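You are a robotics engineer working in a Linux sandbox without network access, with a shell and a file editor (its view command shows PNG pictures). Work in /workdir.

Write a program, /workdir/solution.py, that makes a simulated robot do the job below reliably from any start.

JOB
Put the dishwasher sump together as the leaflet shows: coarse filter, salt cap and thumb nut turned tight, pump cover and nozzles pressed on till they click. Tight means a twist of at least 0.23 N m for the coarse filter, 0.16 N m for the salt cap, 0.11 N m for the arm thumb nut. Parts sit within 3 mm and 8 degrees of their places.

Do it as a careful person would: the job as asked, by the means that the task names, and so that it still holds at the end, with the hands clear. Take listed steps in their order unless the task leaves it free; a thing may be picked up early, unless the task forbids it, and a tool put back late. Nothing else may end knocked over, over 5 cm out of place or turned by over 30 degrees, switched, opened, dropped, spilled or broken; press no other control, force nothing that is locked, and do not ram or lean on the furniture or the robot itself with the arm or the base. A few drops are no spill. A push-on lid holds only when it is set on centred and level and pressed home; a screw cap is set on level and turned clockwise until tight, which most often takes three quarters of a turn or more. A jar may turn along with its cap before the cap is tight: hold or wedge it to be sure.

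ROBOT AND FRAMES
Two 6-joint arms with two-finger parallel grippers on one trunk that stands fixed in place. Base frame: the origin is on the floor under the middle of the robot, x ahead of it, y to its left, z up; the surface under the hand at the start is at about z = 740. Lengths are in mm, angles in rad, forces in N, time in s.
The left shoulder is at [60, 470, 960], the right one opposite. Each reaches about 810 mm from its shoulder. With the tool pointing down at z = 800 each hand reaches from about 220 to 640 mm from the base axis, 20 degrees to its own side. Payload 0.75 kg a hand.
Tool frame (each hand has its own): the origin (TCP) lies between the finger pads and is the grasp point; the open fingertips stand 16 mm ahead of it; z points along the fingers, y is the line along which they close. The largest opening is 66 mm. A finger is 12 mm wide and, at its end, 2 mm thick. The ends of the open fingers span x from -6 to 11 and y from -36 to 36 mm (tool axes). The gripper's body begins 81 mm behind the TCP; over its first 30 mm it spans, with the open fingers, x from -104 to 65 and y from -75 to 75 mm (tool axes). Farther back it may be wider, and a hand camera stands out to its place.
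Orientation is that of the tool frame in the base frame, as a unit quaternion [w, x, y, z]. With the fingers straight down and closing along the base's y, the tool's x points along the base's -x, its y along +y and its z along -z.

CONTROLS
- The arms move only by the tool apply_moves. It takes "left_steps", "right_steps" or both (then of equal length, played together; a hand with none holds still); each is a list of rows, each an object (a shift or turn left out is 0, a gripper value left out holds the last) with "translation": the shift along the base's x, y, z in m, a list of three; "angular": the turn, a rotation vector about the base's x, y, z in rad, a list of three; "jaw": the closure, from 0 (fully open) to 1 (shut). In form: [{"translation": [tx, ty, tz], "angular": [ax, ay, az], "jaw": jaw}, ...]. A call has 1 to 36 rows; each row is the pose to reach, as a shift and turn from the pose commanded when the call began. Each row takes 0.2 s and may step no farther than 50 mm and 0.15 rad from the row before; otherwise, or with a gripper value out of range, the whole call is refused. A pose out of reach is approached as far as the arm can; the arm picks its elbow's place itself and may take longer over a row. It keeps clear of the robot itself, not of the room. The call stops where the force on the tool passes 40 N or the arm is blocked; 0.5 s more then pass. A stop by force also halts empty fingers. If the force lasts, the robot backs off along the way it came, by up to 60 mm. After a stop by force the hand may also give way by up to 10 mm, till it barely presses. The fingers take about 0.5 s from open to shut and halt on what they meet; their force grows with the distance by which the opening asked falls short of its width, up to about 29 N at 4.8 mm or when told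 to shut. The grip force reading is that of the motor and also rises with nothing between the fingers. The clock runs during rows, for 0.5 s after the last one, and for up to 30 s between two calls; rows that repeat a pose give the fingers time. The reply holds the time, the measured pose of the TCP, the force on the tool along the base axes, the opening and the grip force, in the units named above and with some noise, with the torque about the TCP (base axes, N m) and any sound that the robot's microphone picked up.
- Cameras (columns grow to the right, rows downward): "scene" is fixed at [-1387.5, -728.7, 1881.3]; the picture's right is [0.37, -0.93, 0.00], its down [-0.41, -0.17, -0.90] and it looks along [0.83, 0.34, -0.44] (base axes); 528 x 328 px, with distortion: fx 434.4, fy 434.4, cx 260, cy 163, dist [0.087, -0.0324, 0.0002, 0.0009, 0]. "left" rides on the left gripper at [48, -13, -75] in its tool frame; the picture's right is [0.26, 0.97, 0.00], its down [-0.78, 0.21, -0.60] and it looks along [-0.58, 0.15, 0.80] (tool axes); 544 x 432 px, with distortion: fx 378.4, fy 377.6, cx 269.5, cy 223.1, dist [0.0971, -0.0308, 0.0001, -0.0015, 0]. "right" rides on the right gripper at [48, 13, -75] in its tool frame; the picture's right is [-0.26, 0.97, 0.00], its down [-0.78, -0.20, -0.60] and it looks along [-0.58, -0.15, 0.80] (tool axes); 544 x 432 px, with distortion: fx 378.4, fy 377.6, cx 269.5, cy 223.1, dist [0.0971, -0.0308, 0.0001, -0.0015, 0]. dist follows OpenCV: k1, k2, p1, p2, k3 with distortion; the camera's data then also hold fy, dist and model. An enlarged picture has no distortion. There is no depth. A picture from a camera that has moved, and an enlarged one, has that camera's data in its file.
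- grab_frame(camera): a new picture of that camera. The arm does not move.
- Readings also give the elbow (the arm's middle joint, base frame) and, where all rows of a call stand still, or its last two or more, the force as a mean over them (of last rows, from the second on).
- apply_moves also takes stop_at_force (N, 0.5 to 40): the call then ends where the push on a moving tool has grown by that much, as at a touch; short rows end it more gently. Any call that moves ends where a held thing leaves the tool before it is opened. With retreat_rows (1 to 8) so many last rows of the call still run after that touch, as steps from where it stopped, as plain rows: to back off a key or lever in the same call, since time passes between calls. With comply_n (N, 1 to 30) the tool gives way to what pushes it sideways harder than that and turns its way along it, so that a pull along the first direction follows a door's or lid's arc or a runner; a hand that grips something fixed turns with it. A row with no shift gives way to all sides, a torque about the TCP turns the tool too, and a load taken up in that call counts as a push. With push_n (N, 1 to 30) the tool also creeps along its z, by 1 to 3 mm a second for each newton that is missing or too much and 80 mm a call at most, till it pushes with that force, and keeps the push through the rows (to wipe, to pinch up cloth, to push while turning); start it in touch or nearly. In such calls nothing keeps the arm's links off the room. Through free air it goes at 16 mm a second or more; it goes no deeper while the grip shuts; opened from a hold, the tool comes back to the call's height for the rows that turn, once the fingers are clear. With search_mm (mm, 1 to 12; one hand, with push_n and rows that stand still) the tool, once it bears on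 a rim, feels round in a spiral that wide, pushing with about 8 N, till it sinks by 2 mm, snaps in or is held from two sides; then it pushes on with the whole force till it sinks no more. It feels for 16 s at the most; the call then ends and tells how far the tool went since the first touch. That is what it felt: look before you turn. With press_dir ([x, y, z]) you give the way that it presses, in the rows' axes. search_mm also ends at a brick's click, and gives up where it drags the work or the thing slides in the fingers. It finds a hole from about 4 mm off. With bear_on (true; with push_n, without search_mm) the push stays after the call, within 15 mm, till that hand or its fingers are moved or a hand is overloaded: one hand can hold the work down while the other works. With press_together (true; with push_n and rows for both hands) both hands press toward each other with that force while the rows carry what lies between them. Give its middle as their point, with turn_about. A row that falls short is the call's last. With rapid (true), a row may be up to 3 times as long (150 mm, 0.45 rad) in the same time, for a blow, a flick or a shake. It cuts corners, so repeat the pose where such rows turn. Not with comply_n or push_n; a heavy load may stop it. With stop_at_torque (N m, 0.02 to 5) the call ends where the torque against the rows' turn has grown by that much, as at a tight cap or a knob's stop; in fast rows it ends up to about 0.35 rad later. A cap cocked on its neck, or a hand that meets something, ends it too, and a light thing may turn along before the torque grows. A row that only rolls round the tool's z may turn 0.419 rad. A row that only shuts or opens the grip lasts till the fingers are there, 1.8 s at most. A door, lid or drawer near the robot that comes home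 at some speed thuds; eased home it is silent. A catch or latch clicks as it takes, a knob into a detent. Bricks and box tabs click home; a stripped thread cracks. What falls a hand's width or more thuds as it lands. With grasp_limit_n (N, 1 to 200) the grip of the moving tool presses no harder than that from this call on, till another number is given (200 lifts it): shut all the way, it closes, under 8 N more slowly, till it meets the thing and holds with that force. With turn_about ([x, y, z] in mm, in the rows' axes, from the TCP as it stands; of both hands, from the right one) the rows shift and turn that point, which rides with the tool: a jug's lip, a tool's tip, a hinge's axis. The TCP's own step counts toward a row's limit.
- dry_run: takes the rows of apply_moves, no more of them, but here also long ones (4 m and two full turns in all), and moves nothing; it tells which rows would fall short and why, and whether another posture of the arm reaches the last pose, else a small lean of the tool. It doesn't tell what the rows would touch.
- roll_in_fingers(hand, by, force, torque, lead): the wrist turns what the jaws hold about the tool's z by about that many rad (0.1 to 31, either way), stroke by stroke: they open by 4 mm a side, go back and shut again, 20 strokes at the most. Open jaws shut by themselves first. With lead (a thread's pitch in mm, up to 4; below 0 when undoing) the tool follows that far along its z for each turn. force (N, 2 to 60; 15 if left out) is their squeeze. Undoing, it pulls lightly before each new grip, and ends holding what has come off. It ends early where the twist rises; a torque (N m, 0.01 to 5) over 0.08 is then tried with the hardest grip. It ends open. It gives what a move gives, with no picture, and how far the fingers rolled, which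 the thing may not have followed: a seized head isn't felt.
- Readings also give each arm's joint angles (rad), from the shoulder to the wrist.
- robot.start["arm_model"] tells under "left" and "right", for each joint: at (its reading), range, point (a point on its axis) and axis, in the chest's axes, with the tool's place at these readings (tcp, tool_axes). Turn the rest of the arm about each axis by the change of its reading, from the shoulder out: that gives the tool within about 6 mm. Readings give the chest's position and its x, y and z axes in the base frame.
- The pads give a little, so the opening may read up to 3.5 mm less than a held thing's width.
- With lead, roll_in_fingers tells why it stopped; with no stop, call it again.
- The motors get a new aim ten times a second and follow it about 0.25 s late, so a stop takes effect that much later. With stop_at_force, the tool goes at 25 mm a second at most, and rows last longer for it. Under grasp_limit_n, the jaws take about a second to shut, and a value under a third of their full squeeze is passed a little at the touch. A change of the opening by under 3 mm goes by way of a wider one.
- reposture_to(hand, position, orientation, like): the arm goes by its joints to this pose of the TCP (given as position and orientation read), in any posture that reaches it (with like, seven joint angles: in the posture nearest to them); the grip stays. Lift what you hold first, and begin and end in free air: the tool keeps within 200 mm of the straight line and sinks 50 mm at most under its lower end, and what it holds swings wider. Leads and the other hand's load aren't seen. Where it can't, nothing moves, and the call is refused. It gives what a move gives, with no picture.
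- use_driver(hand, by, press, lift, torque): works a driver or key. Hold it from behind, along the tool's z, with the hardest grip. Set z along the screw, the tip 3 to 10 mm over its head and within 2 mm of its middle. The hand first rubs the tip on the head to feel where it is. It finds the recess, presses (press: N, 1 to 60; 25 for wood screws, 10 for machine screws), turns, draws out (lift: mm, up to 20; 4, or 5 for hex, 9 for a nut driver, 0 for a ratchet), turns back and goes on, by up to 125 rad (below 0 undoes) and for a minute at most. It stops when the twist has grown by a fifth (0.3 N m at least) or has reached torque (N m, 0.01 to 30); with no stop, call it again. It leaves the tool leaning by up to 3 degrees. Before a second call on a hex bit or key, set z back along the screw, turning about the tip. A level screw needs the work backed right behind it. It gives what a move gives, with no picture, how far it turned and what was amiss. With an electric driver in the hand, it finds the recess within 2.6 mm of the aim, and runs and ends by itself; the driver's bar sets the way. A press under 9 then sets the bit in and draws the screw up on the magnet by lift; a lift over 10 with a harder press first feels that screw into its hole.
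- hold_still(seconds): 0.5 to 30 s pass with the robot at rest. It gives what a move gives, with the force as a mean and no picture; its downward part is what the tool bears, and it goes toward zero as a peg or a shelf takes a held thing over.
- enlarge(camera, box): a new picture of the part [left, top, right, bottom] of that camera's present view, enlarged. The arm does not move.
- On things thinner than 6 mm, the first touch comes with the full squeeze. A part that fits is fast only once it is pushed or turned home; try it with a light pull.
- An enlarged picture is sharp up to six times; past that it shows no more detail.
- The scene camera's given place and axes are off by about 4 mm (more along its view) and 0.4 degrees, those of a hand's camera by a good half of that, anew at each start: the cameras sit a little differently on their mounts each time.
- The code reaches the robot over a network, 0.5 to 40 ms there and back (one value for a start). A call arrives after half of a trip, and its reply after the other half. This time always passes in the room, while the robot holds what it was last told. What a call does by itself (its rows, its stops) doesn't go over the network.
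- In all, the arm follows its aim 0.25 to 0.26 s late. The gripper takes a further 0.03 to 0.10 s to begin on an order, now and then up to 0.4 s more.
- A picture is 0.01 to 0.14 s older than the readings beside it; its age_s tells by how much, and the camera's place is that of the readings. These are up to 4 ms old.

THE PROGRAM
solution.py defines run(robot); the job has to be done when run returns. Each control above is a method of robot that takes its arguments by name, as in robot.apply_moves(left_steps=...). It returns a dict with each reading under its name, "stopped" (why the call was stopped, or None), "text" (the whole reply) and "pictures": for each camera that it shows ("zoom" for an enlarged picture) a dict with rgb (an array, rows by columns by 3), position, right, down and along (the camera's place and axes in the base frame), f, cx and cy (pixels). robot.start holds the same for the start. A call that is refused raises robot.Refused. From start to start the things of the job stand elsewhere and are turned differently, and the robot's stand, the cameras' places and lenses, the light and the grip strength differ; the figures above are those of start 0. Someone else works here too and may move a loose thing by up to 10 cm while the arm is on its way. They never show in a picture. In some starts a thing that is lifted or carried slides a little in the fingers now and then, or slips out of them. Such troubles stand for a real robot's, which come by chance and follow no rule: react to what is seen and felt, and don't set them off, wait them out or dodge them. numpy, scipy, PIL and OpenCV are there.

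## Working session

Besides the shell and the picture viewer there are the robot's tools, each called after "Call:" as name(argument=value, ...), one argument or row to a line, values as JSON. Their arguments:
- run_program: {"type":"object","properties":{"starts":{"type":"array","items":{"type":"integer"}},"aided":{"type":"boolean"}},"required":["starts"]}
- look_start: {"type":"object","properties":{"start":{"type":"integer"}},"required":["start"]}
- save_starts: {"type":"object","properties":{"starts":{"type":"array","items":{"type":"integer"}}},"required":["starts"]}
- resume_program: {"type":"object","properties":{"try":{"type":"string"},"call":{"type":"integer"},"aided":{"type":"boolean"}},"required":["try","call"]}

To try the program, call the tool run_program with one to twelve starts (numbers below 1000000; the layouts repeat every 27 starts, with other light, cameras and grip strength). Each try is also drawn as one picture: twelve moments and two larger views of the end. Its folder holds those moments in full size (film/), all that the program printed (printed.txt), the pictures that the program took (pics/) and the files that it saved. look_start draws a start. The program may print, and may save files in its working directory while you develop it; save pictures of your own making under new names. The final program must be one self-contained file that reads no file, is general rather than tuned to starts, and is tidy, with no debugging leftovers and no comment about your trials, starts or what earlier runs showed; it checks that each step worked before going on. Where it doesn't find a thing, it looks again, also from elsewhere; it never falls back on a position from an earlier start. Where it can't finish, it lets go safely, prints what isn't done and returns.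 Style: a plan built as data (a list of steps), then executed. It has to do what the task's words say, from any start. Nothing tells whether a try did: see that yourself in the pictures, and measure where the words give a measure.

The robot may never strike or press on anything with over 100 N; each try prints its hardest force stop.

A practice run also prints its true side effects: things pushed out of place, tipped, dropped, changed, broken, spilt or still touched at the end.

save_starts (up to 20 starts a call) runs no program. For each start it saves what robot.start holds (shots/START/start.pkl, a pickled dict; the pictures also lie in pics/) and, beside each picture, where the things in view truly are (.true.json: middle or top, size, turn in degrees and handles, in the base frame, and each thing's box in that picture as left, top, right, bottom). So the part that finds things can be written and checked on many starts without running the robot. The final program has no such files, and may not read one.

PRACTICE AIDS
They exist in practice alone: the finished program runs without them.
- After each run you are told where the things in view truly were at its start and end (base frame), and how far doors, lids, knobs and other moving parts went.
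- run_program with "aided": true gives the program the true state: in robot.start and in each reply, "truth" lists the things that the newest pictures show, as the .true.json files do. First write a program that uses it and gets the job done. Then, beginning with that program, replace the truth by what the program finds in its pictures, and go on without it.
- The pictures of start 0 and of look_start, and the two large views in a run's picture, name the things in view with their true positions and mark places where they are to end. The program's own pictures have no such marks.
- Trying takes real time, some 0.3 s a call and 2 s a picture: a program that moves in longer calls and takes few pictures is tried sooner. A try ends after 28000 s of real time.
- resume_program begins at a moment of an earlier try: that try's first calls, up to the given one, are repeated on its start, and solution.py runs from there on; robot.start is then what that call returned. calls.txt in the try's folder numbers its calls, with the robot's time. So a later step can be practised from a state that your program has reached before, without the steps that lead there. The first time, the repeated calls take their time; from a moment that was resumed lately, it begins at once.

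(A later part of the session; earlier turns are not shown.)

```bash
cd /workdir && wc -l src/*.py dev/*.py && cat mk.sh && cat src/a_geom.py src/b_view.py
```

```text
   201 src/a_geom.py
   177 src/b_view.py
    57 src/c_arm.py
    95 src/d_parts.py
    92 src/e_world.py
   226 src/f_hand.py
   144 src/g_eyes.py
    61 src/h_room.py
   123 src/i_work.py
   140 src/j_route.py
   210 src/k_skills.py
   316 src/l_find.py
   261 src/w_plan.py
    10 dev/a1.py
     5 dev/a2.py
    14 dev/a3.py
    20 dev/a4.py
    20 dev/a5.py
    14 dev/a6.py
    16 dev/b1.py
    13 dev/b2.py
    36 dev/ba0.py
    22 dev/c1.py
    19 dev/c2.py
    23 dev/c3.py
    16 dev/c4.py
    21 dev/cal0.py
    16 dev/cal1.py
    46 dev/cal2.py
    19 dev/d1.py
    13 dev/d2.py
    13 dev/d3.py
    74 dev/dbg.py
     4 dev/ed.py
    13 dev/fing0.py
    21 dev/fing1.py
    42 dev/fing2.py
    24 dev/fk0.py
    15 dev/fl.py
    19 dev/fr0.py
    14 dev/fr1.py
     7 dev/fr2.py
    20 dev/fr3.py
    32 dev/kin.py
    65 dev/lib.py
    14 dev/noz.py
    24 dev/noz2.py
    19 dev/off.py
    14 dev/p0.py
    66 dev/p1.py
    11 dev/plot.py
    30 dev/prof.py
    11 dev/rec.py
     7 dev/show.py
    18 dev/st.py
    26 dev/sump0.py
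     8 dev/sv_get.py
    12 dev/turns.py
    11 dev/v.py
     3 dev/views.py
    12 dev/vv.py
    58 dev/x1.py
    23 dev/x2.py
    33 dev/x3.py
    38 dev/xh.py
   131 dev/y0.py
    28 dev/y1.py
     9 dev/z0.py
    19 dev/z1.py
     5 dev/z2.py
    17 dev/zd.py
     9 dev/zs.py
  3465 total
#!/bin/bash
cd /workdir; cat src/[a-w]_*.py dev/dbg.py "$@" > solution.py; python3 -c "import ast;ast.parse(open('solution.py').read())"
import itertools
import math
from contextlib import contextmanager
from dataclasses import dataclass, replace
from functools import cache, cached_property, lru_cache

import cv2
import numpy as np
from scipy.ndimage import maximum_filter
from scipy.spatial import ConvexHull
from scipy.spatial.transform import Rotation

# ---------------------------------------------------------------- poses (4 x 4, mm)

UP = np.array([0.0, 0.0, 1.0])


def turn(vector):
    return cv2.Rodrigues(np.asarray(vector, float))[0]


def turn_of(matrix):
    return Rotation.from_matrix(matrix[:3, :3]).as_rotvec()


def pose(position=(0, 0, 0), axes=None, yaw=0.0):
    result = np.eye(4)
    result[:3, :3] = turn(UP * yaw) if axes is None else axes
    result[:3, 3] = position
    return result


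def inverse(frame):
    return pose(-frame[:3, :3].T @ frame[:3, 3], frame[:3, :3].T)


def carry(frame, points):
    return np.asarray(points, float) @ frame[:3, :3].T + frame[:3, 3]


def nudge(twist):
    """The pose of a shift (first three values) and a turn (last three)."""
    return pose(twist[:3], turn(twist[3:]))


def twist_of(frame):
    return np.r_[frame[:3, 3], turn_of(frame)]


def shifted(frame, shift):
    return pose(frame[:3, 3] + shift, frame[:3, :3])


def yaw_of(frame):
    return math.atan2(frame[1, 0], frame[0, 0])


def wrap(angle, period=2 * math.pi):
    return (angle + period / 2) % period - period / 2


def unit(vectors):
    return vectors / np.maximum(np.linalg.norm(vectors, axis=-1, keepdims=True), 1e-9)


def heading(angle):
    return np.array([math.cos(angle), math.sin(angle), 0.0])


# ---------------------------------------------------------------- shapes

class Shape:
    """A solid made of turned profiles and convex blocks. It can be ray-cast and lists its edges."""

    def __init__(self):
        self.bands, self.band_colours = np.zeros((0, 6)), np.zeros((0, 3))
        self.circles, self.lines, self.blocks = [], [], []

    def lathe(self, profile, colour, at=(0, 0)):
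        """Add a profile of (radius, height[, shade of the band up to here]) turned about the upright axis."""
        for before, here in zip(profile, profile[1:]):
            level = abs(here[0] - before[0]) / math.hypot(here[0] - before[0], here[1] - before[1])
            shade = here[2] if len(here) > 2 else 0.78 + 0.22 * level
            self.bands = np.vstack([self.bands, [*at, *before[:2], *here[:2]]])
            self.band_colours = np.vstack([self.band_colours, np.array(colour) * shade])
        self.circles += [(*at, *point[:2]) for point in profile if point[0] > 0]
        return self

    def block(self, corners, colour, holes=()):
        """Add the convex hull of these corners, less upright round holes (x, y, radius)."""
        hull = ConvexHull(corners)
        for face, neighbours in enumerate(hull.neighbors):
            for k, other in enumerate(neighbours):
                if other > face and hull.equations[face, :3] @ hull.equations[other, :3] < 0.9999:
                    self.lines.append(hull.points[np.sort(np.delete(hull.simplices[face], k))])
        planes = np.unique(hull.equations.round(6), axis=0)
        self.blocks.append((planes, np.outer(0.78 + 0.22 * planes[:, 2], colour), holes))
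        return self

    def prism(self, outline, low, high, colour, holes=()):
        return self.block([(x, y, z) for z in (low, high) for x, y in outline], colour, holes)

    def cast(self, origin, rays):
        """Where each ray first meets the solid (in ray lengths; inf if never), and the colour there."""
        depth, colour = np.full(len(rays), np.inf), np.zeros((len(rays), 3))
        with np.errstate(all="ignore"):
            if len(self.bands):
                hits = self._band_hits(origin, rays)
                depth, colour = hits.min(0), self.band_colours[hits.argmin(0)]
            for planes, colours, holes in self.blocks:
                slope = planes[:, :3] @ rays.T
                cross = -(planes[:, :3] @ origin + planes[:, 3])[:, None] / slope
                entry = np.where(slope < 0, cross, -np.inf)
                hit = entry.max(0)
                good = (hit > 0) & (hit < np.where(slope > 0, cross, np.inf).min(0)) & (hit < depth)
                for x, y, radius in holes:
                    good &= np.hypot(origin[0] + hit * rays[:, 0] - x, origin[1] + hit * rays[:, 1] - y) > radius
                depth[good], colour[good] = hit[good], colours[entry.argmax(0)[good]]
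        return depth, colour

    def _band_hits(self, origin, rays):
        x, y, r0, z0, r1, z1 = self.bands.T[:, :, None]
        dx, dy, dz = rays.T
        ox, oy, flat = origin[0] - x, origin[1] - y, (z0 == z1)[:, 0]
        hits = np.full((len(x), len(rays)), np.inf)
        t = (z0[flat] - origin[2]) / dz
        radius = np.hypot(ox[flat] + t * dx, oy[flat] + t * dy)
        hits[flat] = np.where(((radius - r0[flat]) * (radius - r1[flat]) <= 0) & (t > 0), t, np.inf)
        ox, oy, r0, z0, r1, z1 = (value[~flat] for value in (ox, oy, r0, z0, r1, z1))
        flare = (r1 - r0) / (z1 - z0)
        base = r0 + flare * (origin[2] - z0)
        a = dx * dx + dy * dy - (flare * dz) ** 2
        b = ox * dx + oy * dy - base * flare * dz
        root = np.sqrt(b * b - a * (ox * ox + oy * oy - base * base))
        for t in ((root - b) / a, (-root - b) / a):
            z = origin[2] + t * dz
            hits[~flat] = np.minimum(hits[~flat], np.where(((z - z0) * (z - z1) <= 0) & (t > 0), t, np.inf))
        return hits

    def edges(self, eye, spacing):
        """Points and tangents along all creases and along the outlines seen from the eye."""
        lines, points, tangents = list(self.lines), [], []
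        for x, y, r0, z0, r1, z1 in self.bands[self.bands[:, 3] != self.bands[:, 5]]:
            away = math.hypot(eye[0] - x, eye[1] - y)
            touch = r0 + (r1 - r0) / (z1 - z0) * (eye[2] - z0)
            if abs(touch) < away:
                for side in (-1, 1):
                    out = heading(math.atan2(eye[1] - y, eye[0] - x) + side * math.acos(touch / away))
                    lines.append(np.array([(x, y, z0) + r0 * out, (x, y, z1) + r1 * out]))
        for start, end in lines:
            count = int(math.dist(start, end) / spacing + 0.613)
            points.append(start + np.outer((np.arange(count) + 0.5) / max(count, 1), end - start))
            tangents.append(np.tile(unit(end - start), (count, 1)))
        for x, y, radius, z in self.circles:
            angle = np.linspace(0, 2 * math.pi, int(2 * math.pi * radius / spacing) + 4, endpoint=False)
            out = np.c_[np.cos(angle), np.sin(angle), 0 * angle]
            points.append((x, y, z) + radius * out)
            tangents.append(np.cross(UP, out))
        return np.vstack(points), np.vstack(tangents)

    @cached_property
    def skeleton(self):
        """Points along the creases."""
        return self.edges(np.array([0, 0, 1e4]), 5.0)[0]

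    @cached_property
    def crests(self):
        """The level edges that stand out as seen from above: points, and the ways to their high side."""
        eye = np.array([0, 0, 2e4])
        points, tangents = self.edges(eye, 1.5)
        level = abs(tangents[:, 2]) < 0.1
        points = np.tile(points[level], (2, 1))
        ways = np.vstack([side * np.cross(UP, tangents[level]) for side in (-1, 1)])
        over = eye[2] - self.cast(eye, unit(points + 0.3 * ways - eye))[0] - points[:, 2]
        keep = (abs(over) < 1.2) & (np.roll(over, len(over) // 2) < -2)
        return points[keep], ways[keep]

    @cached_property
    def middle(self):
        return (self.skeleton.min(0) + self.skeleton.max(0)) / 2

    @cached_property
    def radius(self):
        return np.linalg.norm(self.skeleton - self.middle, axis=1).max()

    @cached_property
    def relief(self):
        """Close points all over the top."""
        low, high = self.skeleton.min(0), self.skeleton.max(0)
        eye = np.array([0, 0, 2e4])
        rays = (np.mgrid[low[0]:high[0]:1.4, low[1]:high[1]:1.4, :1].reshape(3, -1).T - eye) / eye[2]
        depth = self.cast(eye, rays)[0]
        return eye + rays[np.isfinite(depth)] * depth[np.isfinite(depth), None]


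def rounded(length, width, radius=0.0, at=(0, 0)):
    """The outline of a rectangle with round corners."""
    return [(at[0] + sx * (length / 2 - radius + radius * math.cos(angle)),
             at[1] + sy * (width / 2 - radius + radius * math.sin(angle)))
            for sx in (-1, 1) for sy in (-1, 1) for angle in np.linspace(0, math.pi / 2, 5 if radius else 1)]


# ---------------------------------------------------------------- pictures and edge fitting

class Picture:
    """One picture with its lens. Points are in the camera's frame: x right, y down, z along."""

    def __init__(self, data):
        self.raw = np.asarray(data["rgb"], np.uint8)
        self.size = np.array(self.raw.shape[1::-1])
        self.focal = np.array([data["f"], data.get("fy", data["f"])], float)
        self.centre = np.array([data["cx"], data["cy"]], float) - 0.5
        self.lens = np.array(data.get("dist", np.zeros(5)), float)
        axes = np.array([data["right"], data["down"], data["along"]], float).T
        self.read = pose(data["position"], Rotation.from_matrix(axes).as_matrix())

    @lru_cache(maxsize=3)
    def smooth(self, blur):
        return cv2.GaussianBlur(self.raw.astype(np.float32), (0, 0), blur)

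    def project(self, points):
        depth = np.maximum(points[..., 2], 1.0)
        x, y = np.clip(points[..., 0] / depth, -1.3, 1.3), np.clip(points[..., 1] / depth, -1.3, 1.3)
        k1, k2, p1, p2, k3 = self.lens
        r2 = x * x + y * y
        gain = 1 + r2 * (k1 + r2 * (k2 + r2 * k3))
        bent = (x * gain + 2 * p1 * x * y + p2 * (r2 + 2 * x * x), y * gain + p1 * (r2 + 2 * y * y) + 2 * p2 * x * y)
        return np.stack(bent, -1) * self.focal + self.centre

    def rays(self, pixels):
        flat = ((np.asarray(pixels, float) - self.centre) / self.focal).reshape(-1, 1, 2)
        flat = cv2.undistortPoints(flat, np.eye(3), self.lens)[:, 0]
        return np.c_[flat, np.ones(len(flat))]

    def holds(self, pixels, margin=3):
        return ((pixels > margin) & (pixels < self.size - 1 - margin)).all(-1)

    def sample(self, pixels, blur=0.7):
        grid = np.asarray(pixels, np.float32).reshape(len(pixels), -1, 2)
        values = cv2.remap(self.smooth(blur), grid, None, cv2.INTER_LINEAR, borderMode=cv2.BORDER_REPLICATE)
        return values.reshape(*np.shape(pixels)[:-1], 3)


def cast_all(things, rays):
    """Depth, colour and index of what each ray meets first among (shape, pose in the camera) pairs."""
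    depth, colour, index = np.full(len(rays), np.inf), np.zeros((len(rays), 3)), np.full(len(rays), -1)
    for k, (shape, frame) in enumerate(things):
        hit, paint = shape.cast(inverse(frame)[:3, 3], rays @ frame[:3, :3])
        nearer = hit < depth
        depth[nearer], colour[nearer], index[nearer] = hit[nearer], paint[nearer], k
    return depth, colour, index


@dataclass
class Fit:
    frame: np.ndarray       # the shape's pose in the camera
    weight: np.ndarray      # what the edges tell about its six twists (inverse covariance)
    pull: np.ndarray        # which way they would still move it (weight times twist)
    share: float            # the share of the expected edges that were found
    count: int              # how many were expected


class Outline:
    """The edges of a shape that a picture should show, each with the change of colour across it."""

    def __init__(self, picture, shape, frame, others=(), spacing=4.0, clear=2.0):
        self.picture, self.frame = picture, frame
        self.step = spacing * np.linalg.norm(frame[:3, 3]) / picture.focal[0]
        points, tangents = shape.edges(inverse(frame)[:3, 3], self.step)
        seen = carry(frame, points)
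        self.index = np.flatnonzero(picture.holds(picture.project(seen)) & (seen[:, 2] > 20))
        points, tangents, seen = points[self.index], tangents[self.index], seen[self.index]
        along = unit(picture.project(carry(frame, points + 0.1 * tangents)) - picture.project(seen))
        self.points, self.normals = points, along[:, ::-1] * (-1, 1)
        self.change, self.known = np.zeros((len(points), 3)), np.zeros(len(points), bool)
        if not len(points):
            return
        rays = seen / seen[:, 2:]
        aside = np.c_[self.normals / picture.focal, np.zeros(len(rays))]
        things = [(shape, frame), *others]
        depth, colour, index = (value.reshape(3, len(rays), *value.shape[1:]) for value in
                                cast_all(things, np.vstack([rays, rays - 0.4 * aside, rays + 0.4 * aside])))
        self.change, self.known = colour[2] - colour[1], (index[1:] >= 0).all(0)
        keep = (depth[0] > seen[:, 2] - 0.6) & (index[1:] == 0).any(0)
        keep &= ~self.known | (np.linalg.norm(self.change, axis=1) > 18)
        if others:
            wide = cast_all(others, np.vstack([rays - clear * aside, rays + clear * aside]))[0].reshape(2, -1)
            keep &= wide.min(0) > seen[:, 2] - 0.6
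        self.select(keep)

    def select(self, keep):
        for name in ("points", "normals", "change", "known", "index"):
            setattr(self, name, getattr(self, name)[keep])
        return self

    def pixels(self, frame=None):
        return self.picture.project(carry(self.frame if frame is None else frame, self.points))

    def slopes(self):
        """How far each edge moves across itself (pixels) for each of the shape's six twists."""
        base, steps = self.pixels(), np.diag([0.01] * 3 + [1e-4] * 3)
        return np.stack([((self.pixels(self.frame @ nudge(step)) - base) * self.normals).sum(1) / step.sum()
                         for step in steps], 1)

    def strength(self, gradient):
        """How well these colour gradients (edges x places x 3) suit each edge."""
        signed = (gradient * unit(self.change)[:, None]).sum(2)
        return np.where(self.known[:, None], signed, np.linalg.norm(gradient, axis=2))

    def crossings(self, reach):
        """The strength of the edges found across each expected one, and how far off they lie."""
        offsets = np.arange(-reach - 2, reach + 3.0)
        along = self.normals[:, ::-1] * (-1, 1)
        grid = self.pixels()[:, None] + self.normals[:, None] * offsets[:, None]
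        profile = sum(self.picture.sample(grid + k * along[:, None]) for k in (-1.5, 0, 1.5)) / 3
        strength = self.strength((profile[:, 2:] - profile[:, :-2]) / 2)
        before, here, after = strength[:, :-2], strength[:, 1:-1], strength[:, 2:]
        peak = (here > before) & (here >= after) & (here > 2.0)
        fine = 0.5 * (before - after) / np.minimum(before - 2 * here + after, -1e-6)
        return np.where(peak, here, 0.0), offsets[2:-2] + np.where(peak, fine, 0.0)

    def best_shift(self, reach):
        """The shift of the whole outline in the picture (pixels) that suits best."""
        steps = np.arange(-reach, reach + 1, max(1.5, reach / 18))
        shifts = np.stack(np.meshgrid(steps, steps), -1).reshape(-1, 2)
        grid = self.pixels()[:, None] + shifts
        across = 1.2 * self.normals[:, None]
        strength = self.strength(self.picture.sample(grid + across, 1.2) - self.picture.sample(grid - across, 1.2))
        return shifts[np.tanh(strength / 16).sum(0).argmax()]

    def adjust(self, reach, prior, stiffness):
        """Move the shape to the edges found within reach (pixels), held toward a prior pose by that stiffness."""
        slopes, (strength, offsets) = self.slopes(), self.crossings(reach)
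        drift, twist, rows = twist_of(inverse(prior) @ self.frame), np.zeros(6), np.arange(len(slopes))
        for slack in np.geomspace(reach * 0.7, max(0.8, reach / 5), 6):
            merits = np.tanh(strength / 10) * np.exp(-0.5 * ((offsets - (slopes @ twist)[:, None]) / slack) ** 2)
            found, merit = offsets[rows, merits.argmax(1)], merits.max(1)
            weight, pull = slopes.T @ (slopes * merit[:, None]), slopes.T @ (merit * found)
            twist = np.linalg.solve(weight + stiffness, pull - stiffness @ drift)
        share = np.mean((np.abs(found - slopes @ twist) < 1.2 + self.picture.focal[0] / 2000) & (merit > 0.12))
        return Fit(self.frame @ nudge(twist), weight, pull - weight @ twist, float(share), len(found))


def fit_from(picture, shape, frame, prior, stiffness, blur, others):
    """Fit a shape's edges, beginning at a pose that may be off by the blur (pixels)."""
    fit = Fit(prior, np.zeros((6, 6)), np.zeros(6), 0.0, 0)
    for stage, reach in enumerate((14, 8, 5, 3)[int(blur < 9) + int(blur < 2):]):
        outline = Outline(picture, shape, frame, others)
        if stage == 0 and blur > 3.5 and len(outline.points) >= 8:
            slopes, across = outline.slopes(), outline.normals @ outline.best_shift(min(3 * blur, 90))
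            frame = frame @ nudge(np.linalg.solve(slopes.T @ slopes + stiffness, slopes.T @ across))
            outline = Outline(picture, shape, frame, others)
        if len(outline.points) < 8:
            break
        fit = outline.adjust(reach, prior, stiffness)
        frame = fit.frame
    return fit


def fit_shape(picture, shape, prior, doubt, others=()):
    """Fit a shape's edges to a picture, given its expected pose and the covariance of its six twists."""
    best, outline = Fit(prior, np.zeros((6, 6)), np.zeros(6), 0.0, 0), Outline(picture, shape, prior, others)
    if len(outline.points) < 8:
        return best
    root = np.linalg.cholesky(doubt)
    moves = outline.slopes() @ root
    blur = np.quantile(np.linalg.norm(moves, axis=1), 0.8)
    bends = moves - outline.normals @ np.linalg.lstsq(outline.normals, moves, rcond=None)[0]
    _, sizes, modes = np.linalg.svd(bends / math.sqrt(len(bends)), full_matrices=False)
    starts = [(prior, min(blur, 3))] + [(prior, blur)] * int(blur > 3)
    starts += [(prior @ nudge(way * root @ mode), blur) for mode in modes[sizes > 1.5] for way in (-1.5, 1.5)]
    for frame, reach in starts:
        fit = fit_from(picture, shape, frame, prior, np.linalg.inv(doubt), reach, others)
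        if fit.count and (not best.count or fit.share > best.share + 0.05 + 4 / fit.count):
            best = fit
        if best.share > 0.8:
            break
    return best
```

```bash
cd /workdir && cat src/d_parts.py src/c_arm.py
```

```text
# ---------------------------------------------------------------- the things of the job (mm, from their feet)

DECK, GREY = 46.0, (160, 160, 160)
FILTER_NECK, SALT_NECK, PUMP_WELL, SPINDLE, PIN = (-68, -8), (86, -32), (10, -44), (10, 34), (-96, 44)
INNER_PEG, OUTER_PEG, BLADE = 60.0, 106.0, 12.0


def sump_shape():
    grey, holes = GREY, [(*FILTER_NECK, 23.2), (*SALT_NECK, 19.8)]
    shape = Shape().prism(rounded(240, 150, 10.2), 41.2, DECK, grey, holes)
    shape.prism(rounded(228.6, 138.8, 2), 3.6, 41.2, np.multiply(grey, 0.75), holes)
    shape.lathe([(26, DECK), (26, 56.5), (23.2, 56.5, 1.08), (23.2, 7, 0.55), (0, 7, 0.35)], grey, FILTER_NECK)
    shape.lathe([(23.8, DECK), (23.8, 61.7), (19.8, 61.7, 1.08), (19.8, 35, 0.55), (0, 35, 0.4)], grey, SALT_NECK)
    shape.lathe([(21.5, DECK), (21.5, 55.8, 0.55), (19.3, 55.8, 0.72), (19.3, DECK + 0.1, 0.35),
                 (2, DECK + 0.1, 0.8), (2, 61.4, 0.7), (0, 61.4, 1.3)], grey, PUMP_WELL)
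    shape.lathe([(17.9, DECK), (13.4, 55, 0.88), (13.4, 84, 0.88), (6.9, 84, 1), (6.9, 116.3, 0.85), (0, 116.3, 1.05)],
                grey, SPINDLE)
    shape.lathe([(2.7, DECK), (2.7, 56.8), (0, 56.8, 1.1)], grey, PIN)
    for y in (-60, 60):
        shape.prism(rounded(76, 4.4, 0, (-68, y)), DECK, 50.2, grey)
    return shape


def rest_shape():
    wood = (205, 160, 100)
    shape = Shape().prism(rounded(34, 66), 0, 3, np.multiply(wood, 0.85))
    for x in (-14.1, 14.1):
        shape.prism(rounded(5.8, 66, 0, (x, 0)), 3, 9, wood)
    return shape


def screen_shape():
    mesh, holes = (135, 135, 130), [(0, -8, 26.8), (-28, 44, 3.9)]
    shape = Shape().prism(rounded(84, 128, 8), 0, 2.2, mesh, holes)
    for x, y, radius in holes:
        shape.lathe([(radius, 2.2), (radius, 0)], mesh, (x, y))
    return shape.prism(rounded(32, 8, 0, (10, 42)), 2.2, 20, (70, 72, 75))


def spray_arm_shape():
    grey = (165, 168, 170)
    shape = Shape().lathe([(18, 0), (18, 12.8), (7.4, 12.8, 1), (7.4, 0, 0.5)], grey)
    for side in (-1, 1):
        widths = ((12, 12.4), (45.2, 15.5), (116, 11.1), (121.5, 6.3))
        shape.prism([(side * x, edge * y) for x, y in widths for edge in (-1, 1)], 1.7, 10.65, grey)
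        for peg in (INNER_PEG, OUTER_PEG):
            shape.lathe([(3.9, BLADE), (3.9, 18.4), (0, 18.4)], (85, 88, 95), (side * peg, 0))
    return shape


def round_shape(colour, *profile):
    return Shape().lathe(profile, colour)


def nozzle_shape(colour, height):
    return round_shape(colour, (8, 0), (8, height - 4, 0.75), (4.5, height, 0.9), (1.55, height, 1), (0, height, 0.25))


def finger_shape(opening):
    shape = Shape()
    for side in (-1, 1):
        tip = [(x, side * (opening / 2 + y), 15.65) for x in (-1.64, 8.39) for y in (0, 1.8)]
        root = [(x, side * (opening / 2 + y), -42) for x in (-21.7, 19.95) for y in (5.5, 27.1)]
        shape.block(tip + root, (45, 45, 45))
    return shape


def knuckle_shape(opening):
    shape, profile = Shape(), ((17, -36), (26, -46), (28, -56), (22, -72), (-30, -72), (-30, -45))
    for side in (-1, 1):
        shape.block([(x, side * (opening / 2 + y), z) for x, z in profile for y in (6, 27)], (45, 45, 45))
    return shape


SHAPES = {
    "sump": sump_shape(),
    "seal rest": rest_shape(),
    "seal": round_shape((40, 40, 38), *[(28.4 + round(2 * math.sin(k * math.pi / 4), 6),
                                         2 - round(2 * math.cos(k * math.pi / 4), 6), 1) for k in range(9)]),
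    "impeller": round_shape((215, 200, 155), (16.6, 0), (16.6, 2.2, 0.9), (6.3, 2.2, 0.9), (6.3, 26, 0.9),
                            (2.75, 26, 0.9), (2.75, 1, 0.4)),
    "flat screen": screen_shape(),
    "pump cover": round_shape((228, 226, 218), (25.4, 0), (25.4, 28.9, 0.82), (24, 30.3, 0.92), (8.5, 30.3, 1),
                              (8.5, 32, 0.9), (0, 32, 1)),
    "fine filter": round_shape((225, 225, 215), (22.8, 0), (22.8, 58, 0.9), (19.8, 58, 1), (19.8, 2, 0.6), (0, 2, 0.3)),
    "salt cap": round_shape((80, 165, 80), (28.2, 0), (28.2, 17.5, 0.7), (27, 19, 0.8), (0, 19, 1)),
    "bearing ring": round_shape((200, 60, 50), (13.8, 0), (13.8, 9, 0.7), (7.4, 9, 1), (7.4, 0, 0.5)),
    "coarse filter": round_shape((40, 135, 130), (18.5, 0), (18.5, 45.3, 0.6), (25.6, 45.3, 0.6), (25.6, 51.2, 0.8),
                                 (16, 51.2, 1), (16, 2, 0.5)).prism(rounded(44, 8), 51.2, 65, (40, 135, 130)),
    "spray arm": spray_arm_shape(),
    "thumb nut": round_shape((95, 96, 98), (14.8, 0), (14.8, 15, 0.55), (13.1, 17, 0.7), (0, 17, 1)),
    "blue nozzle": nozzle_shape((55, 100, 190), 15),
    "orange nozzle": nozzle_shape((250, 140, 50), 19),
}

# ---------------------------------------------------------------- the arm's geometry

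class Arm:
    """Six joints from the shoulder out, counted alike for both sides."""

    LINKS = ((0, 0, 0), (0, 0, 0), (59.55, 0, 300), (0, 0, 200), (0, 0, 100), (0, 0, 104.7))
    AXES = (2, 1, 1, 2, 1, 2)
    FINGERS = 95.0
    LOW = np.array([-2.9, -1.75, 0.48, -2.9, 0.2, -2.98])
    HIGH = np.array([2.9, 1.205, 2.9, 2.9, 2.1, 2.98])

    def __init__(self, side, start):
        self.side = side
        self.signs = np.array([-1, 1, 1, -1, 1, -1]) if side == "left" else np.ones(6)
        self.shoulder = np.round(np.add(start["chest position"], start["arm_model"][side]["point"][1]))

    def frames(self, joints):
        frame, frames = pose(self.shoulder), []
        for link, axis, angle in zip(self.LINKS, self.AXES, joints):
            frame = frame @ pose(link, turn(np.eye(3)[axis] * angle))
            frames.append(frame)
        return frames + [frame @ pose((0, 0, self.FINGERS))]

    def tool(self, joints):
        return self.frames(joints)[-1]

    def slopes(self, joints):
        """The shift of the TCP and the turn of the tool (base axes) for each joint."""
        frames = self.frames(joints)
        axes = np.array([frame[:3, axis] for frame, axis in zip(frames, self.AXES)])
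        levers = frames[-1][:3, 3] - np.array([frame[:3, 3] for frame in frames[:6]])
        return np.c_[np.cross(axes, levers), axes].T

    def solve(self, tool):
        """The joints that put the tool there, elbow up; not numbers where it is out of reach."""
        x, y, z = tool[:3, 3] - (self.LINKS[5][2] + self.FINGERS) * tool[:3, 2] - self.shoulder
        upper, lower = math.hypot(*self.LINKS[2]), self.LINKS[3][2] + self.LINKS[4][2]
        crook = math.atan2(self.LINKS[2][0], self.LINKS[2][2])
        cosine = (x * x + y * y + z * z - upper ** 2 - lower ** 2) / (2 * upper * lower)
        if abs(cosine) > 1:
            return np.full(6, np.nan)
        bend, waist = math.acos(cosine), math.atan2(y, x)
        lean = math.atan2(math.hypot(x, y), z) - math.atan2(lower * math.sin(bend), upper + lower * cosine)
        wrist = (turn((0, 0, waist)) @ turn((0, lean + bend, 0))).T @ tool[:3, :3]
        return np.array([waist, lean - crook, bend + crook, math.atan2(wrist[1, 2], wrist[0, 2]),
                         math.acos(min(1.0, max(-1.0, wrist[2, 2]))), math.atan2(wrist[2, 1], -wrist[2, 0])])

    def allows(self, joints):
        return bool((joints > self.LOW).all() and (joints < self.HIGH).all())

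    def reading(self, reply):
        """The joints of a reply, made finer by its tool position."""
        joints = np.delete(reply[self.side + "_joint angles"], 2) * self.signs
        slopes = self.slopes(joints)[:3]
        miss = reply[self.side + "_position"] - self.tool(joints)[:3, 3]
        return joints + slopes.T @ np.linalg.solve(slopes @ slopes.T + 4e4 * np.eye(3), miss)
```

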